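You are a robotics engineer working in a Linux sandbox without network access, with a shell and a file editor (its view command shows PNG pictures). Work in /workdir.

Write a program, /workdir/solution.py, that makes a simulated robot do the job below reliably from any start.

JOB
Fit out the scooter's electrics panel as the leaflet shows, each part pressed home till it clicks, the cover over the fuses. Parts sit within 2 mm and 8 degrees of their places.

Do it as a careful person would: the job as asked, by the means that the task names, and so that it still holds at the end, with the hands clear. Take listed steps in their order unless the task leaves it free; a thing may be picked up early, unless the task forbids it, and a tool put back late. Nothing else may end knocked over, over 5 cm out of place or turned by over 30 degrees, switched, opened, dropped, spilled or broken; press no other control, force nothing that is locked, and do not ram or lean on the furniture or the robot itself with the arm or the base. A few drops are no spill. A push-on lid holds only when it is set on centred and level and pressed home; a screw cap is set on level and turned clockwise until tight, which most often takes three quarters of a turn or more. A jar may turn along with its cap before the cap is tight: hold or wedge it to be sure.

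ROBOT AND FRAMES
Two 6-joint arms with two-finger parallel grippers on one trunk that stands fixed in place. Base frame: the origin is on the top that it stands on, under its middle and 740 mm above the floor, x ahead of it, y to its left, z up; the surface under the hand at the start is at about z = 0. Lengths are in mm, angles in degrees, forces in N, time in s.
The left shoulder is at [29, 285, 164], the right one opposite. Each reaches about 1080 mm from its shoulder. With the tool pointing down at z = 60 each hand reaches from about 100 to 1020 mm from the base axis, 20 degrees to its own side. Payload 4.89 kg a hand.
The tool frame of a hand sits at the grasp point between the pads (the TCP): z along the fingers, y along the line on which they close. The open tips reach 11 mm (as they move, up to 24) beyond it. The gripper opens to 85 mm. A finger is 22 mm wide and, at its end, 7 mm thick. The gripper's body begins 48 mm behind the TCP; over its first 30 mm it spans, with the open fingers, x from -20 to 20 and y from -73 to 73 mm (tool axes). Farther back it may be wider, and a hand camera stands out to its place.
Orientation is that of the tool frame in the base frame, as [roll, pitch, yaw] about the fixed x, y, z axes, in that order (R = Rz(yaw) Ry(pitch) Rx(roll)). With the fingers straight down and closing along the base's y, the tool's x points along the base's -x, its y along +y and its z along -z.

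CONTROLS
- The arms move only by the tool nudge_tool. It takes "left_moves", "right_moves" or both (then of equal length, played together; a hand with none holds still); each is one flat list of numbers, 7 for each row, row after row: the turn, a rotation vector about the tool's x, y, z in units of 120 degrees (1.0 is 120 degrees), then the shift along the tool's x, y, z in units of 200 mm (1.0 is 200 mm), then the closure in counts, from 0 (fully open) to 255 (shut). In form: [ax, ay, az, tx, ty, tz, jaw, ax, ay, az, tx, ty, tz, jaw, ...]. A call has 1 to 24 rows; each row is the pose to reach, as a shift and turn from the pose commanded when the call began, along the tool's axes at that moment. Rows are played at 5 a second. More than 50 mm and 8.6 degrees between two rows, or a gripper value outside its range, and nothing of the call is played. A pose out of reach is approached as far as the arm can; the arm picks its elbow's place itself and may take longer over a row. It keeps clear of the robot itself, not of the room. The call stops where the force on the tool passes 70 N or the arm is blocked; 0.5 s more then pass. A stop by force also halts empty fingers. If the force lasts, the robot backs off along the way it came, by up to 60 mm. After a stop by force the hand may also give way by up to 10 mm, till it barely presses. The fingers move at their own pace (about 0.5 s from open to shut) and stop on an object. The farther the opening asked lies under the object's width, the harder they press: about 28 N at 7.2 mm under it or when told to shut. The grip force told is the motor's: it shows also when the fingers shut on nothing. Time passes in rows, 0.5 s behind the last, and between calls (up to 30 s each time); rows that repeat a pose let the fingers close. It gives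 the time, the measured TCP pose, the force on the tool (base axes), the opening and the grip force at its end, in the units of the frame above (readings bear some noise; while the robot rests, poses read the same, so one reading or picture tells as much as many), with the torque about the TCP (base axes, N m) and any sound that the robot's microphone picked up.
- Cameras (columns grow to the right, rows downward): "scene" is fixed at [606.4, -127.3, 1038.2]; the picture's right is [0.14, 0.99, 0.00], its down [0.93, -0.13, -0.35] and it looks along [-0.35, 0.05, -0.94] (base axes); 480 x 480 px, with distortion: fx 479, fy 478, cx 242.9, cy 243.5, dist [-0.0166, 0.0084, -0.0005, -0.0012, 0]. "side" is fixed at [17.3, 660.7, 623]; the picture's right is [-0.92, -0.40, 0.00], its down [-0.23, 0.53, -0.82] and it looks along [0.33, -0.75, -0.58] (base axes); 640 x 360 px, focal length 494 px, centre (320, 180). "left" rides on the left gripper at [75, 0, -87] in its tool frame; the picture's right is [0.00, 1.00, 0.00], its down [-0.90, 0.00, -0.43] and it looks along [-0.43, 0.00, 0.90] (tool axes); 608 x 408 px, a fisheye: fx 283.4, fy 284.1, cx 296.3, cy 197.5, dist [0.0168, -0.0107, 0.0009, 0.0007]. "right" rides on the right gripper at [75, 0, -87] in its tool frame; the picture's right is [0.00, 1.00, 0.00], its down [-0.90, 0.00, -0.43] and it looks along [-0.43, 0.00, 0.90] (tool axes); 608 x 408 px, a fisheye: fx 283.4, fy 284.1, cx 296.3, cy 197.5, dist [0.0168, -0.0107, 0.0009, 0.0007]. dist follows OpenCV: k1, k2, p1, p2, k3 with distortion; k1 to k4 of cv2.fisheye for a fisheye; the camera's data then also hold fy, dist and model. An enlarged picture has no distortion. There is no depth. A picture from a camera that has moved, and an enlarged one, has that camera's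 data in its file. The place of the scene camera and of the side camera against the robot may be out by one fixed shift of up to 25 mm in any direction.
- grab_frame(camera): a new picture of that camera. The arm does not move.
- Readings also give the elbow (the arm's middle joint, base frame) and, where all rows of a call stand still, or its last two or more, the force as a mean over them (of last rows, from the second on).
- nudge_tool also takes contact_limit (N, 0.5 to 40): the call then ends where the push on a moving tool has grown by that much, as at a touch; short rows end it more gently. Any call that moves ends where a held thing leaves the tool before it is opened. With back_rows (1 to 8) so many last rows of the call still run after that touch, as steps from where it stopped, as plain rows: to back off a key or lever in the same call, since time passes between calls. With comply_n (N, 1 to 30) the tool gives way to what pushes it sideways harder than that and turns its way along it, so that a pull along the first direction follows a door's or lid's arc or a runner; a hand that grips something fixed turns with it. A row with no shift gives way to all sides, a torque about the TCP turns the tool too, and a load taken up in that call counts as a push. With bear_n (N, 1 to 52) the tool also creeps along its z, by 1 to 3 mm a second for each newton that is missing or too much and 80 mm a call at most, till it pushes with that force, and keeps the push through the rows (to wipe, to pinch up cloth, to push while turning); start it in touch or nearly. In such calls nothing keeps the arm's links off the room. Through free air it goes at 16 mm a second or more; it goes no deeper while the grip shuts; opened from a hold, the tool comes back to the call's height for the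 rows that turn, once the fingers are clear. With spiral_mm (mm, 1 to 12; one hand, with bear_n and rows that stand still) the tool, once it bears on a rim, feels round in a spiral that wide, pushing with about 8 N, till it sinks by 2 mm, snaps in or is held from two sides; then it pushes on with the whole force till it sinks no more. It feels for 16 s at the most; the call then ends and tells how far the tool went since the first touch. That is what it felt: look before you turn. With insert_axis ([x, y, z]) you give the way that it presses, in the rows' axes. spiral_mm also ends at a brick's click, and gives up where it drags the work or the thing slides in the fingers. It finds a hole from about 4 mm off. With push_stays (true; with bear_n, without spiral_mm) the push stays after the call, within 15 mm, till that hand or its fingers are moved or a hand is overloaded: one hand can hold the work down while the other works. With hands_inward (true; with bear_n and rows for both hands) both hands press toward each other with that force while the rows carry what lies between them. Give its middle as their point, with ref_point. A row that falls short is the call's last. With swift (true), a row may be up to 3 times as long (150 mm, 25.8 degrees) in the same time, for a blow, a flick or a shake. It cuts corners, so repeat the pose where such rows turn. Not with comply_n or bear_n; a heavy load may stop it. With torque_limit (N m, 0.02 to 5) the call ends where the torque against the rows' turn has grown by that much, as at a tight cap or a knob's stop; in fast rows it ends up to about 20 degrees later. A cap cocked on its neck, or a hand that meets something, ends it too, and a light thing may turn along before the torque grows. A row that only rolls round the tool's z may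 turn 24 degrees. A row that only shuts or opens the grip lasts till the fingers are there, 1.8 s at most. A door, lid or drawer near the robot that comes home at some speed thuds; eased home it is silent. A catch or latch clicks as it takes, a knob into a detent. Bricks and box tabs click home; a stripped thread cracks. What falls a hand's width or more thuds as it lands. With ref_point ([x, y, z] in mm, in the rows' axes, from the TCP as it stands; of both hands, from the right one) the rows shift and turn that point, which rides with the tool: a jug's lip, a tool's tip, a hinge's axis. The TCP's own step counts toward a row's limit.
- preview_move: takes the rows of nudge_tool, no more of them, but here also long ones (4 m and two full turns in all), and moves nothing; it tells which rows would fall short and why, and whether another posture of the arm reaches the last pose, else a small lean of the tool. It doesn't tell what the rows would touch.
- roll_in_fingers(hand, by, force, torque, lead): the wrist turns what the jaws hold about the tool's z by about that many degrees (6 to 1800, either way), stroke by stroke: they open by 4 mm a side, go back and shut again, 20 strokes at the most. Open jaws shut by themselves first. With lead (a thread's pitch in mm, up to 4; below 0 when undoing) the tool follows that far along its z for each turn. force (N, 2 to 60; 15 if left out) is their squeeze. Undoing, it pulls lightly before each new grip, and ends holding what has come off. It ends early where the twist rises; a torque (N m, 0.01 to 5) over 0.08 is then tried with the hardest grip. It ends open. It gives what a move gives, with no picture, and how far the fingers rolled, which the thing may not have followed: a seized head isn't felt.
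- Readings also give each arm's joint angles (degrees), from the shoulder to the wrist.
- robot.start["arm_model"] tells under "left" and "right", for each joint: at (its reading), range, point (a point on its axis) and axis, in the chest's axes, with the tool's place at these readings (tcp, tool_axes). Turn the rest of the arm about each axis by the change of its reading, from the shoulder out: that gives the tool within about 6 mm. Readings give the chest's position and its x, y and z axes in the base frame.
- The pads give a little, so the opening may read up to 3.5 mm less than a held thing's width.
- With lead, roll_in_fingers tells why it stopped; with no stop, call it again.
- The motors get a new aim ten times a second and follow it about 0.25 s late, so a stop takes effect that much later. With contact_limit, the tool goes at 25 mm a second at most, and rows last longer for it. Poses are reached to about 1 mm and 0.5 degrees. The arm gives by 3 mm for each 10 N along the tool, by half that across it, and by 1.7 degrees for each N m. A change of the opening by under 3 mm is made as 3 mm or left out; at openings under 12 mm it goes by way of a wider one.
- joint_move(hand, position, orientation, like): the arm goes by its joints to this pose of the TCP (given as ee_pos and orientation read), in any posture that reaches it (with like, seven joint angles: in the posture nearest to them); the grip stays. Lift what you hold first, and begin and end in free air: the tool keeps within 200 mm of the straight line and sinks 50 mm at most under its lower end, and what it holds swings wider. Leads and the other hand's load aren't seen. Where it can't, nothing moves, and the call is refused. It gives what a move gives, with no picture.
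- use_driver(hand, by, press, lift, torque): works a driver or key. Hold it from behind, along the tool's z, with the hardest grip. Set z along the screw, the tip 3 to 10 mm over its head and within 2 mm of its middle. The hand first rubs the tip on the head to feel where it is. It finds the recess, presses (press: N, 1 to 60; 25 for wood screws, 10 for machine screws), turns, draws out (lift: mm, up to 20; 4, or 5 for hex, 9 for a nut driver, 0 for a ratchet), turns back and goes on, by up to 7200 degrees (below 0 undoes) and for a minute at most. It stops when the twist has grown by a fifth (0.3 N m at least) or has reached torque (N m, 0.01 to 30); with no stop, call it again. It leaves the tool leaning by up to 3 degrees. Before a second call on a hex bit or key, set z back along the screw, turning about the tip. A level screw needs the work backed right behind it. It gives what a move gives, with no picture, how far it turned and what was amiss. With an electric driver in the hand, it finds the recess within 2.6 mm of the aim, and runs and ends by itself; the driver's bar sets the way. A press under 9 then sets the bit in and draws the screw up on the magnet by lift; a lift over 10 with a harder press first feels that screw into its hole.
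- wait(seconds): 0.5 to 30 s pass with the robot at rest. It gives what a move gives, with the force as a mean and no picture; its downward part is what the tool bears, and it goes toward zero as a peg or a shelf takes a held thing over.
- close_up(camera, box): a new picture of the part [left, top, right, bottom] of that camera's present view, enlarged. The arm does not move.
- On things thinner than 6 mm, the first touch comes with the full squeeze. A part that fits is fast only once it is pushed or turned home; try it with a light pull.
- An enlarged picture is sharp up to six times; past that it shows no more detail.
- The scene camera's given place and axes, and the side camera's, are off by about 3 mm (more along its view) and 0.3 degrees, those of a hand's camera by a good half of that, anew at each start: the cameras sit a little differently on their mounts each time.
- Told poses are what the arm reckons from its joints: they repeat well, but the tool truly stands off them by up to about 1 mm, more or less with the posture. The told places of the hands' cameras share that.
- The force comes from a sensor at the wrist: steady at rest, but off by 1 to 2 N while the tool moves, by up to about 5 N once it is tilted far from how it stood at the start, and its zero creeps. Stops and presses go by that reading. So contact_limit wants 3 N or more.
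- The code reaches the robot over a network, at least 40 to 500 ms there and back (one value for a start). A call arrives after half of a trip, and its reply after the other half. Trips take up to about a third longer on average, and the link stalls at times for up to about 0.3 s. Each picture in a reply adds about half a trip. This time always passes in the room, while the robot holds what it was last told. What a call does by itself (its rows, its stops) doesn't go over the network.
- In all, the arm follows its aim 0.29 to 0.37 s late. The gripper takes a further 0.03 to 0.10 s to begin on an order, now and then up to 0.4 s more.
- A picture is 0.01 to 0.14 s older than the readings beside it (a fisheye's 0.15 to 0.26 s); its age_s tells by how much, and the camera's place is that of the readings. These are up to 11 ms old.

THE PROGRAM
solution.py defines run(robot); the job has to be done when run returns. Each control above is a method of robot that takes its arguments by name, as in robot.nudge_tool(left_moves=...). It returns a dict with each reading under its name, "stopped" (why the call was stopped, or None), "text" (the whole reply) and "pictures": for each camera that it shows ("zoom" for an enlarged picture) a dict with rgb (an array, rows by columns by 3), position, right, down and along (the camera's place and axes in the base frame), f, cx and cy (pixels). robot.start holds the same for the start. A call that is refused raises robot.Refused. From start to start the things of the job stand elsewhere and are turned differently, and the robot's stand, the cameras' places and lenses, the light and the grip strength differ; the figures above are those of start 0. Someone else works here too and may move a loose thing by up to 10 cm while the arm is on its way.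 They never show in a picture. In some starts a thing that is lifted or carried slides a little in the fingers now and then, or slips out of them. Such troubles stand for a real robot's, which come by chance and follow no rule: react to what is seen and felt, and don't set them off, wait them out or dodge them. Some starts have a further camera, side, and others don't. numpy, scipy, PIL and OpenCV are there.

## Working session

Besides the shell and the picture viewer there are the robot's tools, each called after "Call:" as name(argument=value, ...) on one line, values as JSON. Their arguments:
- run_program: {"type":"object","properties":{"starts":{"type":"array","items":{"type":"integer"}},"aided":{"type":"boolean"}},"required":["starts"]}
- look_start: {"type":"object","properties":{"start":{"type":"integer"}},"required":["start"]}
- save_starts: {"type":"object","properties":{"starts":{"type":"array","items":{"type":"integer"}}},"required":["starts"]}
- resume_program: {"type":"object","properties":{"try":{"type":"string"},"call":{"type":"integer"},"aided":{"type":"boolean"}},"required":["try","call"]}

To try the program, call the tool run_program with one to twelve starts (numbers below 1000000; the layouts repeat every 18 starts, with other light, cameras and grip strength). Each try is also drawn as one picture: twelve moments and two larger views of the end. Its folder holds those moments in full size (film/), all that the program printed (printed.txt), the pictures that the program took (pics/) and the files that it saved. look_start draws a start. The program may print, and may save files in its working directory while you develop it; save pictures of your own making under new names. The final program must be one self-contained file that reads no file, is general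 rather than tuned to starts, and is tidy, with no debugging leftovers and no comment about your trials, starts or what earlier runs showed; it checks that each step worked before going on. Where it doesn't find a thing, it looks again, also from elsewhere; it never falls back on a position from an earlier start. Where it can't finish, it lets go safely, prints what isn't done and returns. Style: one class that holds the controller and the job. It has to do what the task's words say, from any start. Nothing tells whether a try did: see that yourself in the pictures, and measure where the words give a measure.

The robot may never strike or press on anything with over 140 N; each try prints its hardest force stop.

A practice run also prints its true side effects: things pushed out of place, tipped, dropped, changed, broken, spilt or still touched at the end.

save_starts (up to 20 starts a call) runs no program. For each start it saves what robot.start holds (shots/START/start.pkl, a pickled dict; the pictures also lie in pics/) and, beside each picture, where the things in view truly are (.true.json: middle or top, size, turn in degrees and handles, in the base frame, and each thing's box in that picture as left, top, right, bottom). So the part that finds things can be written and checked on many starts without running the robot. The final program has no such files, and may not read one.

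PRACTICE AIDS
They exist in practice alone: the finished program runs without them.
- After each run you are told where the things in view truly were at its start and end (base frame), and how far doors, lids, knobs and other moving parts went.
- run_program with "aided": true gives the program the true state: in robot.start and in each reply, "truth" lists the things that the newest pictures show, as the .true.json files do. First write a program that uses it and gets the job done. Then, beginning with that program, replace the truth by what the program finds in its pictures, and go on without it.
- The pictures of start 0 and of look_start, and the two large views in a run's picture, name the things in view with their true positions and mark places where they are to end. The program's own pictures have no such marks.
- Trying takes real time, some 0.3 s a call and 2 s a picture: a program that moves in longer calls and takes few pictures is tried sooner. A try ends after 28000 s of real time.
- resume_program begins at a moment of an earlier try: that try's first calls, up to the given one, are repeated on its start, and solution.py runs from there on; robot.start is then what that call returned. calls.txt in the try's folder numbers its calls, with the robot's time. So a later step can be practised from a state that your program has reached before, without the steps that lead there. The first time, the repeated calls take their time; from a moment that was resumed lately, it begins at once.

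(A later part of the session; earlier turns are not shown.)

Call:
run_program(starts=[200,201,205,208,210,214], aided=true)

```text
start 200: the program ran to its end; ended at 3764 s after 1273 calls; force stops 1, the hardest at 70 N; side effects: none; picture: runs/019_start200/film.png
truly, at the start (base frame, mm): starter relay middle [504.0, 233.0, 14.0], turned -5.0 degrees; lamp relay middle [438.0, 449.0, 14.0], turned 92.0 degrees; flasher relay middle [222.0, 332.0, 15.0], turned -135.0 degrees; ignition unit middle [500.0, 79.0, 15.0], turned 159.0 degrees; voltage regulator middle [416.0, -105.0, 16.0], turned -87.0 degrees; diode pack middle [443.0, 345.0, 8.0], turned 102.0 degrees; orange fuse middle [474.0, -230.0, 3.0], turned -42.0 degrees; red fuse middle [418.0, -215.0, 3.0], turned 92.0 degrees; blue fuse middle [134.0, -99.0, 3.0], turned 116.0 degrees; yellow fuse middle [204.0, -13.0, 3.0], turned -4.0 degrees; green fuse middle [518.0, 14.0, 3.0], turned -112.0 degrees; fuse cover middle [543.0, 377.0, 12.0], turned 178.0 degrees; leaflet middle [663.0, 110.0, 133.0], turned -94.0 degrees; fuse block middle [290.0, -140.0, 6.0], turned -90.0 degrees
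truly, at the end (base frame, mm): starter relay middle [405.0, 224.0, 43.0], turned -90.0 degrees; lamp relay middle [403.0, 170.0, 43.0], turned -90.0 degrees; flasher relay middle [405.0, 131.0, 47.0], turned 0.0 degrees; ignition unit middle [405.0, 45.0, 39.0], turned 90.0 degrees; voltage regulator middle [297.0, 32.0, 40.0], turned -90.0 degrees; diode pack middle [325.0, 95.0, 39.0], turned -90.0 degrees; orange fuse middle [325.0, 225.0, 34.0], turned 90.0 degrees; red fuse middle [325.0, 201.0, 34.0], turned 89.0 degrees; blue fuse middle [324.0, 177.0, 34.0], turned -90.0 degrees; yellow fuse middle [325.0, 153.0, 34.0], turned 90.0 degrees; green fuse middle [325.0, 129.0, 34.0], turned 90.0 degrees; fuse cover middle [325.0, 177.0, 36.0], turned -90.0 degrees
fuse: dropped on purpose
fuse cover: dropped on purpose
fuse cover: it is not where it was
voltage regulator: the left arm did not get through
voltage regulator: the right arm did not get through
voltage regulator: the left arm did not get through
voltage regulator: the right arm did not get through
voltage regulator: the left arm did not get through
voltage regulator: the left arm did not get through
voltage regulator: the right arm did not get through
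voltage regulator: the left arm did not get through
voltage regulator: the right arm did not get through
voltage regulator: the left arm did not get through
voltage regulator: the right arm did not get through
voltage regulator: the left arm did not get through
voltage regulator: the right arm did not get through
voltage regulator: the left arm did not get through
voltage regulator: the right arm did not get through
voltage regulator: the left arm did not get through
voltage regulator: the right arm did not get through
voltage regulator: the left arm did not get through
voltage regulator: the right arm did not get through
voltage regulator: the left arm did not get through
voltage regulator: the right arm did not get through
voltage regulator: the left arm did not get through
voltage regulator: the right arm did not get through
voltage regulator: the right arm did not get through
voltage regulator: the right arm did not get through
voltage regulator: the left arm did not get through
voltage regulator: the right arm did not get through
voltage regulator: the left arm did not get through
voltage regulator: the right arm did not get through
voltage regulator: the left arm did not get through
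voltage regulator: the right arm did not get through
voltage regulator: the left arm did not get through
voltage regulator: the right arm did not get through
voltage regulator: the left arm did not get through
voltage regulator: the left arm did not get through
voltage regulator: the left arm did not get through
voltage regulator: the right arm did not get through
voltage regulator: the left arm did not get through
voltage regulator: the right arm did not get through
voltage regulator: the left arm did not get through
voltage regulator: the right arm did not get through
voltage regulator: the left arm did not get through
voltage regulator: the right arm did not get through
voltage regulator: the left arm did not get through
voltage regulator: the right arm did not get through
Not done: the voltage regulator is not fitted.

start 201: the program ran to its end; ended at 2245 s after 1044 calls; force stops 0; side effects: none; picture: runs/019_start201/film.png
truly, at the start (base frame, mm): starter relay middle [287.0, 334.0, 14.0], turned -5.0 degrees; lamp relay middle [117.0, 182.0, 14.0], turned -54.0 degrees; flasher relay middle [193.0, 305.0, 15.0], turned 11.0 degrees; ignition unit middle [387.0, -95.0, 15.0], turned -56.0 degrees; voltage regulator middle [439.0, -203.0, 16.0], turned 139.0 degrees; diode pack middle [134.0, 318.0, 8.0], turned -156.0 degrees; orange fuse middle [154.0, 9.0, 3.0], turned -79.0 degrees; red fuse middle [184.0, 121.0, 3.0], turned 128.0 degrees; blue fuse middle [92.0, -13.0, 3.0], turned 39.0 degrees; yellow fuse middle [344.0, -230.0, 3.0], turned -68.0 degrees; green fuse middle [445.0, 40.0, 3.0], turned 145.0 degrees; fuse cover middle [497.0, 360.0, 12.0], turned -159.0 degrees; leaflet middle [619.0, 66.0, 133.0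], turned -89.0 degrees; fuse block middle [240.0, -140.0, 6.0], turned -90.0 degrees
truly, at the end (base frame, mm): starter relay middle [355.0, 225.0, 42.0], turned -90.0 degrees; lamp relay middle [355.0, 170.0, 43.0], turned -90.0 degrees; flasher relay middle [355.0, 115.0, 44.0], turned 90.0 degrees; ignition unit middle [355.0, 45.0, 39.0], turned -90.0 degrees; voltage regulator middle [280.0, 38.0, 40.0], turned 90.0 degrees; diode pack middle [275.0, 95.0, 38.0], turned -90.0 degrees; orange fuse middle [275.0, 225.0, 34.0], turned -90.0 degrees; red fuse middle [275.0, 201.0, 34.0], turned 90.0 degrees; blue fuse middle [275.0, 177.0, 34.0], turned 90.0 degrees; yellow fuse middle [275.0, 153.0, 34.0], turned -90.0 degrees; green fuse middle [275.0, 129.0, 34.0], turned -90.0 degrees; fuse cover middle [275.0, 177.0, 36.0], turned 90.0 degrees
starter relay: dropped on purpose
flasher relay: it does not click home
voltage regulator: it is not where it was
diode pack: it has left the fingers
diode pack: dropped on purpose
green fuse: it has left the fingers
green fuse: it has left the fingers
green fuse: it has left the fingers
green fuse: it has left the fingers
green fuse: it has left the fingers
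yellow fuse: dropped on purpose
yellow fuse: the fingers did not shut on it
yellow fuse: it has left the fingers
yellow fuse: it has left the fingers
blue fuse: it has left the fingers
blue fuse: dropped on purpose
orange fuse: it has left the fingers

start 205: the program ran to its end; ended at 2034 s after 924 calls; force stops 0; side effects: none; picture: runs/019_start205/film.png
truly, at the start (base frame, mm): starter relay middle [462.0, 247.0, 14.0], turned 18.0 degrees; lamp relay middle [453.0, 410.0, 14.0], turned -120.0 degrees; flasher relay middle [158.0, 42.0, 15.0], turned 62.0 degrees; ignition unit middle [376.0, -210.0, 15.0], turned -6.0 degrees; voltage regulator middle [493.0, -241.0, 16.0], turned 12.0 degrees; diode pack middle [225.0, 295.0, 8.0], turned -65.0 degrees; orange fuse middle [287.0, -206.0, 3.0], turned 5.0 degrees; red fuse middle [284.0, -259.0, 3.0], turned 93.0 degrees; blue fuse middle [208.0, -149.0, 5.0], turned 74.0 degrees; yellow fuse middle [441.0, -156.0, 3.0], turned 101.0 degrees; green fuse middle [342.0, -379.0, 3.0], turned -105.0 degrees; fuse cover middle [310.0, 231.0, 12.0], turned -169.0 degrees; leaflet middle [638.0, 53.0, 133.0], turned -94.0 degrees
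truly, at the end (base frame, mm): starter relay middle [405.0, 125.0, 42.0], turned -90.0 degrees; lamp relay middle [405.0, 70.0, 43.0], turned 180.0 degrees; flasher relay middle [405.0, 15.0, 45.0], turned -90.0 degrees; ignition unit middle [405.0, -55.0, 39.0], turned -90.0 degrees; voltage regulator middle [330.0, -62.0, 40.0], turned -90.0 degrees; diode pack middle [325.0, -5.0, 39.0], turned 90.0 degrees; orange fuse middle [325.0, 125.0, 33.0], turned -89.0 degrees; red fuse middle [325.0, 101.0, 34.0], turned 90.0 degrees; blue fuse middle [325.0, 77.0, 34.0], turned 91.0 degrees; yellow fuse middle [325.0, 53.0, 35.0], turned 90.0 degrees; green fuse middle [324.0, 29.0, 34.0], turned -89.0 degrees; fuse cover middle [325.0, 77.0, 36.0], turned 90.0 degrees
starter relay: dropped on purpose
voltage regulator: dropped on purpose
voltage regulator: it is not to be seen
diode pack: the left arm did not get through
diode pack: it has left the fingers
diode pack: the right arm did not get through
diode pack: the right arm did not get through
diode pack: it has left the fingers
diode pack: the right arm did not get through
diode pack: the left arm did not get through
diode pack: it has left the fingers
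diode pack: the right arm did not get through
green fuse: dropped on purpose
yellow fuse: dropped on purpose
blue fuse: it has left the fingers
orange fuse: it has left the fingers
orange fuse: dropped on purpose
orange fuse: it has left the fingers

start 208: the program ran to its end; ended at 1255 s after 630 calls; force stops 0; side effects: none; picture: runs/019_start208/film.png
truly, at the start (base frame, mm): starter relay middle [496.0, 156.0, 14.0], turned -28.0 degrees; lamp relay middle [467.0, 273.0, 14.0], turned -51.0 degrees; flasher relay middle [183.0, -78.0, 15.0], turned 116.0 degrees; ignition unit middle [491.0, -95.0, 15.0], turned 119.0 degrees; voltage regulator middle [490.0, -203.0, 16.0], turned -20.0 degrees; diode pack middle [127.0, 245.0, 8.0], turned 155.0 degrees; orange fuse middle [137.0, -220.0, 3.0], turned -8.0 degrees; red fuse middle [237.0, -105.0, 3.0], turned -117.0 degrees; blue fuse middle [378.0, -227.0, 3.0], turned 19.0 degrees; yellow fuse middle [219.0, -258.0, 3.0], turned -128.0 degrees; green fuse middle [232.0, 23.0, 3.0], turned -33.0 degrees; fuse cover middle [340.0, 317.0, 12.0], turned -112.0 degrees; leaflet middle [662.0, 38.0, 133.0], turned -89.0 degrees; fuse block middle [290.0, -240.0, 6.0], turned -90.0 degrees
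truly, at the end (base frame, mm): starter relay middle [404.0, 125.0, 42.0], turned -179.0 degrees; lamp relay middle [400.0, 70.0, 48.0], turned 180.0 degrees; flasher relay middle [405.0, 15.0, 44.0], turned -179.0 degrees; ignition unit middle [405.0, -55.0, 39.0], turned -90.0 degrees; voltage regulator middle [330.0, -62.0, 40.0], turned 90.0 degrees; diode pack middle [325.0, -5.0, 39.0], turned -90.0 degrees; orange fuse middle [325.0, 125.0, 34.0], turned 91.0 degrees; red fuse middle [325.0, 101.0, 35.0], turned 91.0 degrees; blue fuse middle [325.0, 77.0, 34.0], turned -90.0 degrees; yellow fuse middle [325.0, 53.0, 34.0], turned 90.0 degrees; green fuse middle [325.0, 29.0, 34.0], turned 90.0 degrees; fuse cover middle [325.0, 77.0, 36.0], turned -90.0 degrees
flasher relay: dropped on purpose
voltage regulator: dropped on purpose
green fuse: dropped on purpose
blue fuse: dropped on purpose
red fuse: dropped on purpose

start 210: the program ran to its end; ended at 1692 s after 800 calls; force stops 2, the hardest at 70 N; side effects: none; picture: runs/019_start210/film.png
truly, at the start (base frame, mm): starter relay middle [185.0, 222.0, 14.0], turned 95.0 degrees; lamp relay middle [269.0, 214.0, 14.0], turned 162.0 degrees; flasher relay middle [233.0, -55.0, 15.0], turned -84.0 degrees; ignition unit middle [487.0, -97.0, 15.0], turned 7.0 degrees; voltage regulator middle [454.0, -176.0, 16.0], turned -60.0 degrees; diode pack middle [318.0, 316.0, 8.0], turned -34.0 degrees; orange fuse middle [341.0, -192.0, 3.0], turned -24.0 degrees; red fuse middle [215.0, 104.0, 3.0], turned -14.0 degrees; blue fuse middle [492.0, 72.0, 3.0], turned 21.0 degrees; yellow fuse middle [203.0, 41.0, 3.0], turned -21.0 degrees; green fuse middle [191.0,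 -326.0, 3.0], turned -159.0 degrees; fuse cover middle [589.0, 387.0, 12.0], turned 89.0 degrees; leaflet middle [641.0, 67.0, 133.0], turned -91.0 degrees; fuse block middle [290.0, -240.0, 6.0], turned -90.0 degrees
truly, at the end (base frame, mm): starter relay middle [405.0, 125.0, 42.0], turned 180.0 degrees; lamp relay middle [404.0, 70.0, 43.0], turned 180.0 degrees; flasher relay middle [405.0, 15.0, 44.0], turned 91.0 degrees; ignition unit middle [405.0, -55.0, 39.0], turned -90.0 degrees; voltage regulator middle [330.0, -62.0, 40.0], turned -90.0 degrees; diode pack middle [325.0, -5.0, 38.0], turned 90.0 degrees; orange fuse middle [325.0, 125.0, 34.0], turned -90.0 degrees; red fuse middle [325.0, 101.0, 34.0], turned 91.0 degrees; blue fuse middle [325.0, 77.0, 34.0], turned 90.0 degrees; yellow fuse middle [325.0, 53.0, 34.0], turned 90.0 degrees; green fuse middle [325.0, 29.0, 35.0], turned 90.0 degrees; fuse cover middle [325.0, 77.0, 36.0], turned 90.0 degrees
flasher relay: it is not where it was
ignition unit: dropped on purpose
green fuse: dropped on purpose
yellow fuse: dropped on purpose
orange fuse: dropped on purpose
orange fuse: it has left the fingers
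fuse cover: dropped on purpose

start 214: the program ran to its end; ended at 1046 s after 557 calls; force stops 0; side effects: none; picture: runs/019_start214/film.png
truly, at the start (base frame, mm): starter relay middle [196.0, 216.0, 14.0], turned 163.0 degrees; lamp relay middle [297.0, 393.0, 14.0], turned -124.0 degrees; flasher relay middle [399.0, 453.0, 15.0], turned -174.0 degrees; ignition unit middle [132.0, 8.0, 15.0], turned -165.0 degrees; voltage regulator middle [488.0, 22.0, 16.0], turned -73.0 degrees; diode pack middle [254.0, 206.0, 8.0], turned 2.0 degrees; orange fuse middle [506.0, -61.0, 3.0], turned -34.0 degrees; red fuse middle [369.0, -137.0, 3.0], turned -161.0 degrees; blue fuse middle [469.0, -290.0, 3.0], turned 72.0 degrees; yellow fuse middle [127.0, -121.0, 3.0], turned -129.0 degrees; green fuse middle [357.0, -210.0, 3.0], turned 15.0 degrees; fuse cover middle [621.0, 441.0, 12.0], turned 2.0 degrees; leaflet middle [647.0, 134.0, 133.0], turned -88.0 degrees; fuse block middle [290.0, -140.0, 6.0], turned -90.0 degrees
truly, at the end (base frame, mm): starter relay middle [405.0, 225.0, 43.0], turned -90.0 degrees; lamp relay middle [405.0, 170.0, 43.0], turned -91.0 degrees; flasher relay middle [405.0, 115.0, 44.0], turned -92.0 degrees; ignition unit middle [405.0, 45.0, 39.0], turned 90.0 degrees; voltage regulator middle [330.0, 38.0, 40.0], turned -90.0 degrees; diode pack middle [325.0, 95.0, 38.0], turned 90.0 degrees; orange fuse middle [325.0, 225.0, 34.0], turned -90.0 degrees; red fuse middle [325.0, 201.0, 34.0], turned 89.0 degrees; blue fuse middle [325.0, 177.0, 34.0], turned 90.0 degrees; yellow fuse middle [325.0, 153.0, 34.0], turned 90.0 degrees; green fuse middle [325.0, 129.0, 34.0], turned 90.0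 degrees; fuse cover middle [325.0, 177.0, 36.0], turned 90.0 degrees
starter relay: dropped on purpose
ignition unit: dropped on purpose
green fuse: dropped on purpose
red fuse: dropped on purpose
orange fuse: dropped on purpose
```

```bash
cd /workdir && ls && wc -l src/* && ls runs | tail -30
```

```text
__pycache__
at.pkl
ba.py
build.sh
cams2.pkl
debug.py
dev.py
drops.py
e1.py
e2.py
e3.py
e30.py
e31.py
e32.py
e33.py
e34.py
e4.py
ed.py
exp1.py
exp2.py
exp3.py
fake.py
holds.py
ins.py
lg.sh
lib0.py
m0.py
m1.py
mont.py
o1.txt
o2.txt
pg.py
pics
poses_0.pkl
poses_9.pkl
pp.sh
runs
shots
sl.py
sol_good.py
solution.py
src
src_old1
src_old2
src_v2
st.py
start0
t1.py
t10.py
t11.py
t12.py
t13.py
t14.py
t15.py
t16.py
t17.py
t18.py
t19.py
t2.py
t20.py
t21.py
t22.py
t23.py
t24.py
t25.py
t26.py
t27.py
t28.py
t29.py
t3.py
t30.py
t31.py
t32.py
t33.py
t34.py
t35.py
t4.py
t5.py
t6.py
t7.py
t8.py
t9.py
v
   330 src/a_geometry.py
    41 src/b_camera.py
   198 src/c_fit.py
   315 src/d_plan.py
   145 src/e_grasp.py
   327 src/f_job.py
   300 src/g_look.py
   223 src/h_work.py
  1879 total
015_start102
015_start103
015_start104
015_start107
016_start111
016_start113
016_start115
016_start116
016_start117
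016_start119
016_start122
016_start123
017_start116
017_start119
017_start122
017_start123
018_start126
018_start127
018_start128
018_start130
018_start132
018_start136
018_start138
018_start142
019_start200
019_start201
019_start205
019_start208
019_start210
019_start214
```

```bash
cd /workdir && cat src/a_geometry.py
```

```text
"""Fits out the scooter's electrics panel. Lengths are in mm, angles in degrees, poses are 4x4 matrices."""
import contextlib
import functools
import itertools
from types import SimpleNamespace as Record

import cv2
import numpy as np
from scipy.sparse.csgraph import dijkstra
from scipy.spatial.transform import Rotation

# ---------------------------------------------------------------- poses


def shift(x=0.0, y=0.0, z=0.0):
    pose = np.eye(4)
    pose[:3, 3] = x, y, z
    return pose


def turn(axis, degrees):
    i, j = {"x": (1, 2), "y": (2, 0), "z": (0, 1)}[axis]
    c, s = np.cos(np.radians(degrees)), np.sin(np.radians(degrees))
    pose = np.eye(4)
    pose[i, i], pose[i, j], pose[j, i], pose[j, j] = c, -s, s, c
    return pose


def pose_of(rotation, position=(0, 0, 0)):
    pose = np.eye(4)
    pose[:3, :3], pose[:3, 3] = np.asarray(rotation)[:3, :3], position
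    return pose


def inverse(pose):
    return pose_of(pose[:3, :3].T, -pose[:3, :3].T @ pose[:3, 3])


def apply(pose, points):
    return np.asarray(points, float) @ pose[:3, :3].T + pose[:3, 3]


def rotation_vector(pose):
    return Rotation.from_matrix(pose[:3, :3]).as_rotvec(degrees=True)


def spin(vector):
    return pose_of(Rotation.from_rotvec(vector, degrees=True).as_matrix())


def about(point, motion):
    """The turn `motion`, made round `point`."""
    return shift(*point) @ motion @ shift(*-np.asarray(point, float))


def apart(a, b):
    """Distance and angle between two poses."""
    cosine = (np.trace(a[:3, :3].T @ b[:3, :3]) - 1) / 2
    return np.linalg.norm(a[:3, 3] - b[:3, 3]), np.degrees(np.arccos(np.clip(cosine, -1, 1)))


def between(a, b, share):
    pose = a @ spin(rotation_vector(inverse(a) @ b) * share)
    pose[:3, 3] = a[:3, 3] + share * (b[:3, 3] - a[:3, 3])
    return pose


def unit(vectors):
    vectors = np.asarray(vectors, float)
    return vectors / (np.linalg.norm(vectors, axis=-1, keepdims=True) + 1e-12)


def bearing(vector):
    return np.degrees(np.arctan2(vector[1], vector[0]))


def wrapped(degrees, period=360.0):
    return (degrees + period / 2) % period - period / 2


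# ---------------------------------------------------------------- the things

CORNERS = np.array(list(itertools.product((-1, 1), repeat=3)))


def box(size, bottom=0.0, x=0.0, y=0.0, radius=0.0, colour=None, round=False, hollow=False):
    """An upright box (or cylinder) with rounded edges, in the frame of the thing that it belongs to."""
    half = np.array(size, float) / 2
    return Record(centre=np.array([x, y, bottom + half[2]]), half=half, radius=radius, colour=colour, round=round,
                  hollow=hollow)


def plugged(body, plug, seat, ways, fins=()):
    return Record(kind="unit", solids=[body, box((*plug, 8.5), radius=0.5, colour="black"), *fins], socket=plug,
                  seat=seat, ways=ways)


def fuse(colour, y):
    blades = [box((5.1, 0.8, 6.5), x=x) for x in (-4.6, 4.6)]
    return Record(kind="fuse", solids=[box((19.1, 5.2, 13), 6.5, radius=0.7, colour=colour), *blades],
                  socket=(19.1, 5.2), seat=(-35, y), ways=2)


FIN_PITCH = 8.28
# The parts in the leaflet's order. A part's frame lies under its middle and has the panel's axes once it is fitted;
# `seat` is its place on the panel and `ways` tells in how many turns it fits there.
PARTS = {
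    "starter relay": plugged(box((28, 28, 28), 8.5, radius=1.7, colour="black"), (20, 20), (45, 95), 4),
    "lamp relay": plugged(box((28, 28, 28), 8.5, radius=1.7, colour="purple"), (20, 20), (45, 40), 4),
    "flasher relay": plugged(box((30, 30, 32), 8.5, radius=1.2, colour="metal", round=True), (18, 18), (45, -15), 4),
    "voltage regulator": plugged(box((46, 44, 12), 8.5, radius=1.0, colour="grey"), (28, 28), (-30, -92), 2,
                                 [box((46, 2.4, 11), 19.7, y=FIN_PITCH * (k - 2.5), radius=0.3) for k in range(6)]),
    "ignition unit": plugged(box((40, 56, 22), 8.5, radius=1.9, colour="teal"), (24, 40), (45, -85), 2),
    "diode pack": plugged(box((16, 22, 20), 8.5, radius=1.6, colour="white"), (10, 16), (-35, -35), 2),
    "green fuse": fuse("green", -1),
    "yellow fuse": fuse("yellow", 23),
    "blue fuse": fuse("blue", 47),
    "red fuse": fuse("red", 71),
    "orange fuse": fuse("orange", 95),
    "fuse cover": Record(kind="cover", solids=[box((33, 115, 24), radius=0.5, colour="black"), box((28, 110, 0))],
                         socket=None, seat=(-35, 47), ways=2),
}
LETTERING = box((18, 54, 0), 24)
PANEL_TOP, SOCKET_DEPTH = 24.6, 8.0
SOCKETS = [box((part.socket[0] + 6.8, part.socket[1] + 6.8, SOCKET_DEPTH), PANEL_TOP, *part.seat, hollow=True)
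           for part in PARTS.values() if part.socket]
LABELS = [box((9, 18, 0), PANEL_TOP + 0.2, -66, part.seat[1], colour=part.solids[0].colour)
          for part in PARTS.values() if part.kind == "fuse"]
RIMS = [box(np.where(axis, 3.4, 2 * socket.half), PANEL_TOP, *(socket.centre + side * axis * (socket.half - 1.7))[:2])
        for socket in SOCKETS for axis in np.eye(3)[:2] for side in (-1, 1)]
PINS = [box((4.1, 1.3, 0), PANEL_TOP + 0.3, *np.add(part.seat, np.multiply(part.socket, quarter)))
        for part in PARTS.values() if part.kind == "unit" for quarter in itertools.product((-0.25, 0.25), repeat=2)]
PANEL = [box((153, 255, PANEL_TOP), x=2.5, radius=2.6), *SOCKETS, *LABELS, *PINS]
PANEL_FACE = box((153, 255, 0), PANEL_TOP, x=2.5)
PANEL_BULK = [box((153, 255, PANEL_TOP - 10), 10, x=2.5), box((120, 307, 10), x=1), box((80, 42, 24), x=37, y=148)]
BLOCK = [box((44, 160, 4.8), radius=0.5, colour="brown")] + [box((29.8, 15.6, 6.2), 4.8, y=32.1 * k) for k in range(-2, 3)]
SHEET = box((2, 420, 303))
SHEET_LEAN = turn("y", 29.2)


def placed(pose, solids):
    """Obstacles (pose of the middle, half size, radius) for solids of a thing at `pose`."""
    return [(pose @ shift(*solid.centre), solid.half, 0.0) for solid in solids]


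def hull_of(part):
    """A part's body with its fins, and its plug or blades."""
    body, (_, top) = part.solids[0], bounds(part.solids)
    bottom = body.centre[2] - body.half[2]
    return [box((*2 * body.half[:2], top[2] - bottom), bottom), *part.solids[1:3 if part.kind == "fuse" else 2]]


def leaflet_obstacles(pose):
    """`pose` lies in the middle of the sheet's lower edge, with x pointing away from its reader."""
    return [(pose @ SHEET_LEAN @ shift(5, 0, 152), np.array([8.0, 220, 156]), 0.0),
            (pose @ shift(140, 0, 70), np.array([55.0, 220, 70]), 0.0)]


TABLE = [(shift(400, 0, -50), np.array([1000.0, 1000, 50]), 0.2)]
POST = [(shift(0, 0, 10), np.array([0.0, 0, 20]), 50.0), (shift(-15, 0, 87), np.array([90.0, 27, 11]), 0.0),
        (shift(0, 0, 90) @ turn("y", -13) @ shift(0, 0, 400), np.array([0.0, 0, 400]), 22.0)]


def bounds(solids, pose=np.eye(4)):
    """The least and the greatest coordinates of a thing."""
    centres = apply(pose, [solid.centre for solid in solids])
    half = np.array([solid.half for solid in solids]) @ np.abs(pose[:3, :3].T)
    return (centres - half).min(axis=0), (centres + half).max(axis=0)


def grown(obstacles, margin):
    return [(pose, half, radius + margin) for pose, half, radius in obstacles]


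def widened(obstacles, margin):
    """Upright obstacles with a margin at their sides alone, since a part may have to be taken off their tops."""
    return [(pose, half + [margin, margin, 0], radius + 0.2) for pose, half, radius in obstacles]


def stacked(obstacles):
    poses, half, radius = (np.array(column) for column in zip(*obstacles))
    return Record(poses=poses, half=half, radius=radius)


def ball_gaps(balls, stack):
    """The distance of each of the stacked obstacles from each of the balls (rows of x, y, z, radius)."""
    over = np.abs((balls[:, :3] - stack.poses[:, None, :3, 3]) @ stack.poses[:, :3, :3]) - stack.half[:, None]
    gaps = np.linalg.norm(np.maximum(over, 0), axis=2) + np.minimum(over.max(axis=2), 0)
    return gaps - balls[:, 3] - stack.radius[:, None]


def box_gaps(pose, solids, stack):
    """The gap from each of the stacked obstacles to the nearest solid of a thing.

    It is taken along the best separating axis, or from the solids' corners where the obstacle is round.
    """
    local = inverse(pose) @ stack.poses
    theirs = local[:, :3, :3].transpose(0, 2, 1)
    ours = np.broadcast_to(np.eye(3), theirs.shape)
    axes = unit(np.hstack([ours, theirs, np.cross(ours[:, :, None], theirs[:, None]).reshape(-1, 9, 3) + 1e-6]))
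    centres, half = np.array([solid.centre for solid in solids]), np.array([solid.half for solid in solids])
    gaps = (np.abs(axes @ (local[:, :3, 3:] - centres.T)) - np.abs(axes) @ half.T
            - np.abs(axes @ local[:, :3, :3]) @ stack.half[:, :, None]).max(axis=1).min(axis=1) - stack.radius
    blunt = stack.radius > 25
    if blunt.any():
        corners = apply(pose, (centres[:, None] + half[:, None] * CORNERS).reshape(-1, 3))
        round_ones = Record(poses=stack.poses[blunt], half=stack.half[blunt], radius=stack.radius[blunt])
        gaps[blunt] = ball_gaps(np.pad(corners, ((0, 0), (0, 1))), round_ones).min(axis=1)
    return gaps


def lattice(solid, spacing):
    """Points on the surface of a solid's box."""
    axes = [np.linspace(-half, half, int(np.ceil(2 * half / spacing)) + 1) for half in solid.half]
    points = np.array(list(itertools.product(*axes)))
    return points[(np.abs(points) > solid.half - 1e-6).any(axis=1)] + solid.centre


# ---------------------------------------------------------------- the arms

SIDE = {"left": 1, "right": -1}
DOWN = pose_of(np.diag([-1.0, 1.0, -1.0]))
CAMERA = np.array([75.0, 0.0, -87.0])
UPPER_ARM, FOREARM, WRIST_ASIDE, WRIST_AHEAD, HAND = 425.0, 392.0, 134.0, 100.0, 242.0
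PAD_WIDTH, PAD_THICKNESS, PAD_LENGTH, OPEN = 22.0, 6.6, 37.5, 85.0


def tip_reach(opening):
    """How far the finger tips lie beyond the TCP."""
    return np.sqrt(57.5 ** 2 - (opening / 2 - 5.65) ** 2) - 33.0


def finger_solids(opening):
    """Boxes round the pads, their holders and the links, in the tool frame."""
    tip, solids = tip_reach(opening), []
    for side in (-1, 1):
        inner = side * opening / 2
        solids += [box((PAD_WIDTH, PAD_THICKNESS, PAD_LENGTH), tip - PAD_LENGTH, y=inner + side * PAD_THICKNESS / 2),
                   box((15, 7, 36), tip - 42.5, y=inner + side * 10),
                   box((30, 34, 22), tip - 61, y=inner + side * 17)]
    return solids


def hand_blinds(tool, opening):
    """What a hand hides from its own camera."""
    return placed(tool, finger_solids(opening) + [box((40, 146, 45), -93)])


@functools.cache
def finger_sweep(width, slack):
    """The room that the fingers take from a hold on `width` till they are `slack` wider."""
    return finger_solids(width) + finger_solids(width + slack)


def hand_balls(tool, opening):
    """Balls that cover the hand behind its fingers, with its camera."""
    reach = 46 + opening / 8
    balls = [(0, y, z, 20) for y in np.linspace(-reach, reach, 7) for z in (-62, -80)]
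    balls += [(0, 0, z, 39) for z in np.arange(-112, -245, -22)] + [(0, 0, -HAND - 25, 45)]
    balls += [(81, y, -99, 20) for y in (-5, 5)] + [(52, 0, -116, 12)]
    balls = np.array(balls + [(-44, y, z, 16) for y in (-6, 6) for z in (-87, -108)], float)
    return np.column_stack([apply(tool, balls[:, :3]), balls[:, 3]])


def arm_frames(arm, joints):
    """The frames of shoulder, elbow, wrist and tool for six joint angles."""
    side = arm.side
    shoulder = shift(*arm.shoulder) @ turn("z", -side * joints[0]) @ turn("y", joints[1])
    elbow = shoulder @ shift(z=UPPER_ARM) @ turn("y", joints[2])
    wrist = elbow @ shift(z=FOREARM) @ turn("y", -joints[3])
    tool = (wrist @ shift(WRIST_AHEAD, -side * WRIST_ASIDE) @ turn("x", side * (joints[4] - 90))
            @ turn("z", side * joints[5]) @ DOWN @ shift(z=HAND))
    return shoulder, elbow, wrist, tool


def arm_joints(arm, tool, spare=5.0):
    """The elbow-up joint angles that reach a tool pose, or None."""
    centre = apply(tool, [0, 0, -HAND]) - arm.shoulder
    radius = np.hypot(*centre[:2])
    if radius < WRIST_ASIDE + 40:
        return None
    heading = bearing(centre) + arm.side * np.degrees(np.arcsin(WRIST_ASIDE / radius))
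    rest = turn("z", -heading) @ tool @ DOWN
    pitch = np.degrees(np.arctan2(rest[0, 2], rest[2, 2]))
    roll = -np.degrees(np.arcsin(np.clip(rest[1, 2], -1, 1)))
    twist = np.degrees(np.arctan2(rest[1, 0], rest[1, 1]))
    ahead = np.sqrt(radius ** 2 - WRIST_ASIDE ** 2) - WRIST_AHEAD * np.cos(np.radians(pitch))
    up = centre[2] + WRIST_AHEAD * np.sin(np.radians(pitch))
    cosine = (ahead ** 2 + up ** 2 - UPPER_ARM ** 2 - FOREARM ** 2) / (2 * UPPER_ARM * FOREARM)
    if abs(cosine) > 0.93:
        return None
    bend = np.arccos(cosine)
    lean = np.degrees(np.arctan2(ahead, up) - np.arctan2(FOREARM * np.sin(bend), UPPER_ARM + FOREARM * cosine))
    joints = np.array([-arm.side * heading, lean, np.degrees(bend), lean + np.degrees(bend) - pitch,
                       90 + arm.side * roll, arm.side * twist])
    if (joints < arm.limits[:, 0] + spare).any() or (joints > arm.limits[:, 1] - spare).any():
        return None
    return joints


def arm_balls(arm, joints):
    """Balls that cover the forearm and the wrist."""
    _, elbow, wrist, _ = arm_frames(arm, joints)
    aside = -arm.side
    forearm = apply(elbow, [(0, aside * 7, z) for z in np.linspace(0, FOREARM, 9)])
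    housings = apply(wrist, [(0, aside * y, 0) for y in (-20, 30, 80, 134)]
                     + [(x, aside * WRIST_ASIDE, 0) for x in (-25, 50, 100)])
    return np.column_stack([np.vstack([forearm, housings]), [62] + [45] * 15])


def trunk_obstacles(arm, joints):
    """The base, shoulder and upper arm."""
    shoulder = arm_frames(arm, joints)[0]
    return [(shift(*arm.shoulder) @ shift(z=-85), np.array([0.0, 0, 80]), 72.0),
            (shoulder @ shift(y=-arm.side * 75), np.array([0.0, 85, 0]), 62.0),
            (shoulder @ shift(0, -arm.side * 138, UPPER_ARM / 2), np.array([0.0, 0, UPPER_ARM / 2]), 56.0)]


def limb_obstacles(arm, joints):
    """The forearm, wrist and hand."""
    _, elbow, wrist, tool = arm_frames(arm, joints)
    return [(elbow @ shift(z=FOREARM / 2), np.array([0.0, 0, FOREARM / 2]), 60.0),
            (wrist @ shift(40, -arm.side * 60), np.array([60.0, 75, 0]), 50.0),
            (tool @ shift(20, 0, -130), np.array([50.0, 40, 120]), 35.0)]


def arm_of(start, hand):
    model = start["arm_model"][hand]
    return Record(side=SIDE[hand], shoulder=np.add(model["point"][0], start["chest position"]),
                  limits=np.delete(np.array(model["range"], float), 2, axis=0))
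```

```bash
cd /workdir && cat src/h_work.py
```

```text
    # ------------------------------------------------------------ handling

    def approach(self, name):
        """Brings open fingers over a part. Gives the way to take it, or None where there is none."""
        for _ in range(4):
            plan = self.plan_pick(name)
            if plan is None:
                return None
            self.jaws[plan.hand] = plan.grasp.width + plan.slack
            self.travel(plan.hand, shift(z=HOVER) @ plan.tool)
            self.track(plan.hand, name)
            fresh = self.pick_option(name, plan.hand, plan.grasp, self.loose[name].pose, self.room(name))
            if fresh.cost < plan.cost + 3 and np.less(apart(fresh.tool, plan.tool), 15).all():
                fresh.direct = plan.direct
                return fresh
        raise Setback("it lies otherwise than it seemed")

    def pick(self, name, plan):
        hand, width = plan.hand, plan.grasp.width
        self.jaws[hand] = width + plan.slack
        self.glide(hand, shift(z=HOVER - 5) @ plan.tool)
        self.loose[name].sure = False
        self.glide(hand, shift(z=5) @ plan.tool, contact_limit=7)
        self.settle(hand, plan.tool, contact_limit=7)
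        self.set_jaws(hand, 0)
        self.leads[name] = self.loose.pop(name).pose[:3, 3]
        if not -4 < self.opening(hand) - width < 2:
            self.shunned.append((hand, plan.tool))
            self.set_jaws(hand, width + plan.slack)
            raise Setback("the fingers did not shut on it")
        missed = (inverse(self.tool(hand)) @ plan.tool)[:3, 3] * [1, 0, 1]
        self.hold = Record(name=name, hand=hand, pose=shift(*missed) @ plan.held, width=width, direct=plan.direct,
                           plan=plan)
        self.rise(hand, HOVER)
        self.measure_hold()

    def touch(self, hand, tool):
        """Sets the shut finger tips down on something that they are to meet at a pose."""
        self.jaws[hand] = 0
        self.travel(hand, shift(z=HOVER) @ tool)
        self.shunned.append((hand, tool))
        self.settle(hand, shift(z=9) @ tool, contact_limit=7)
        self.play(hand, [shift(z=height) @ tool for height in range(7, -6, -1)], contact_limit=4)

    def drag(self, name):
        """Draws a part that the fingers cannot get round into the open."""
        plan = self.plan_drag(name)
        if plan is None:
            del self.loose[name]
            raise Lost("the fingers cannot get at it")
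        hand, tool, way = plan
        self.touch(hand, tool)
        self.leads[name] = self.loose.pop(name).pose[:3, 3] + way
        here = shift(z=-2.8) @ self.tool(hand)
        self.play(hand, [here] * 2)
        self.play(hand, [shift(*share * way) @ here for share in np.linspace(0, 1, 12)], contact_limit=18)
        self.rise(hand, HOVER)

    def seat_under(self, name):
        """The seat in which a part stands though it is not known to be fitted, or None."""
        for seat in seats_of(PARTS[name]):
            off = inverse(self.panel @ seat) @ self.loose[name].pose
            turned = apart(off, np.eye(4))[1] if not PARTS[name].solids[0].round else 0
            if np.hypot(*off[:2, 3]) < 3.5 and off[2, 3] < 6.5 and off[2, 2] > 0.97 and turned < 15:
                return seat
        return None

    def push_home(self, name, seat):
        """Presses a part that stands in its seat home with the shut finger tips. Tells whether it is home then."""
        room, fingers = self.room(name), finger_sweep(0, 0)
        options = [(cost + self.dislike(hand, tool) + self.crowding(hand, tool, fingers, room)
                    + self.crowding(hand, shift(z=HOVER) @ tool, fingers, room), hand, tool)
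                   for cost, tool in fingertip_poses(PARTS[name], self.panel @ seat) if cost < 1.1 for hand in SIDE]
        cost, hand, goal = min(options, key=lambda option: option[0])
        if cost > SHUNNED_COST:
            return False
        self.touch(hand, shift(z=2) @ goal)
        home = self.press(hand, goal) or abs(self.tool(hand)[2, 3] - goal[2, 3]) < 2
        self.rise(hand, HOVER)
        return home

    def let_go(self, slack):
        hand, self.hold = self.hold.hand, None
        self.set_jaws(hand, self.opening(hand) + slack)
        self.rise(hand, HOVER)

    def lay_down(self):
        """Lays the held part where the next grip can seat it, or else where it was."""
        hold, room, part = self.hold, self.room(), PARTS[self.hold.name]
        rests = self.good_rests(hold.name, self.tool(hold.hand)[:3, 3], room)
        rest = self.rest_option(hold.name, hold.hand, hold.pose, hold.width, rests, room)
        if rest.cost == np.inf:
            rest = Record(pose=hold.plan.tool @ hold.plan.held, slack=hold.plan.slack)
        self.travel(hold.hand, shift(z=HOVER) @ rest.pose @ inverse(hold.pose))
        sure = self.measure_hold() and part.kind == "fuse" and abs(rest.pose[2, 2]) < 0.5
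        goal = rest.pose @ inverse(hold.pose)
        self.glide(hold.hand, shift(z=28) @ goal)
        self.play(hold.hand, [shift(z=z) @ goal for z in (23, 18, 13, 8, 5, *np.arange(3, -16, -1.2))], contact_limit=5)
        self.loose[hold.name] = Record(pose=rest.pose, score=0.5, sure=sure)
        self.regripped.append(hold.name)
        self.shunned.append((hold.hand, goal))
        self.let_go(rest.slack)

    def press(self, hand, goal):
        """Pushes down to a pose and past it till something clicks, and eases off again. Tells whether it clicked."""
        free, force = np.array(self.now[hand + "_wrist_force"]), np.zeros(3)
        for step in (max(self.tool(hand)[2, 3] - goal[2, 3] - 5, 2), 4.5, *[3] * 6):
            here, way = self.tool(hand), np.array([*np.clip(0.2 * force[:2], -1, 1), -step])
            reply = self.play(hand, [shift(*share * way) @ here for share in (0.34, 0.67, 1, 1)])
            force, off = self.now[hand + "_wrist_force"] - free, self.tool(hand)[:3, 3] - goal[:3, 3]
            clicked = "snap" in reply["text"] or "click" in reply["text"]
            if (clicked or reply["stopped"] or off[2] < -3 or np.hypot(*off[:2]) > 4
                    or force[2] > np.interp(off[2], (3.5, 6.5), (36, 13))):
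                break
        self.play(hand, [shift(*0.15 * force[:2], max(force[2] - 2, 0) / 3.5) @ self.tool(hand)] * 2)
        return clicked

    def insert(self, seat):
        """Plugs the held part in; where it does not go in, tries beside that place."""
        hold, hand, part = self.hold, self.hold.hand, PARTS[self.hold.name]
        goal = self.panel @ seat.pose @ inverse(hold.pose)
        self.travel(hand, shift(z=SEAT_HOVER) @ goal)
        hold.direct = False
        for along, across, twist in TRIES:
            if twist and not part.solids[0].round:
                continue
            doubtful = not self.measure_hold() and any((along, across, twist))
            slid = np.linalg.norm(middle_of(part, hold.pose) - middle_of(part, hold.plan.held))
            if doubtful or slid > 13 or abs(self.opening(hand) - hold.width) > 4:
                raise Setback("it has shifted in the fingers")
            panel, stride = self.measure_panel(), 0.75 if part.kind == "fuse" else 1.0
            aside = apply(turn("z", bearing(self.tool(hand)[:3, 1])), [across, along, 0]) * stride
            goal = shift(*aside) @ panel @ seat.pose @ turn("z", twist) @ inverse(hold.pose)
            self.settle(hand, shift(z=SOCKET_DEPTH + 4) @ goal, contact_limit=7)
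            if self.press(hand, goal):
                self.fitted[hold.name] = seat.pose
                self.panel = shift(*(panel @ seat.pose - self.panel @ seat.pose)[:2, 3] / 3) @ self.panel
                self.let_go(seat.slack)
                if not self.seen_in_seat(hand, hold.name):
                    self.leads[hold.name] = (self.panel @ self.fitted.pop(hold.name))[:3, 3]
                    raise Setback("it has not stayed in its seat")
                return
            self.rise(hand, 10)
            self.glide(hand, shift(z=SEAT_HOVER) @ goal)
        self.shunned.append((hand, goal))
        raise Setback("it does not click home")

    def recover(self):
        """Lifts a hand that has got stuck low down."""
        for hand in SIDE:
            if self.tool(hand)[2, 3] < 75:
                with contextlib.suppress(Setback):
                    self.rise(hand, 35)

    # ------------------------------------------------------------ the job

    def advance(self, name):
        """Takes the next step with a part."""
        hold = self.hold
        if hold:
            seat = self.seat_option(hold.name, hold.hand, hold.pose, hold.width, self.room())
            if hold.name == name and hold.direct and seat.cost < np.inf:
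                self.insert(seat)
            else:
                self.lay_down()
        elif name not in self.loose:
            self.find(name)
        elif not self.loose[name].sure:
            self.inspect(name)
        elif (seat := self.seat_under(name)) is not None and self.push_home(name, seat):
            del self.loose[name]
            self.fitted[name] = seat
        elif plan := self.approach(name):
            self.pick(name, plan)
        else:
            self.drag(name)

    def fit_part(self, name):
        standstills = 0
        for _ in range(45):
            began = self.now["t"]
            try:
                self.advance(name)
            except Setback as setback:
                print(f"{name}: {setback}")
                self.recover()
                standstills += self.now["t"] == began
                if isinstance(setback, Lost) or standstills > 4:
                    return
            if name in self.fitted:
                return

    def stand_down(self):
        """Puts away what is still held and takes both hands clear."""
        for _ in range(4):
            try:
                if self.hold:
                    self.lay_down()
                for hand in SIDE:
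                    self.travel(hand, PARK[hand])
                return
            except Setback:
                self.recover()

    def run(self):
        try:
            self.survey()
        except Setback as setback:
            print(f"Nothing is done: {setback}.")
            return
        for name in [*PARTS] * 2:
            fuses_missing = any(part.kind == "fuse" and other not in self.fitted for other, part in PARTS.items())
            if name not in self.fitted and not (PARTS[name].kind == "cover" and fuses_missing):
                self.fit_part(name)
        self.stand_down()
        for name in PARTS:
            if name not in self.fitted:
                print(f"Not done: the {name} is not fitted.")


def run(robot):
    PanelJob(robot).run()
```

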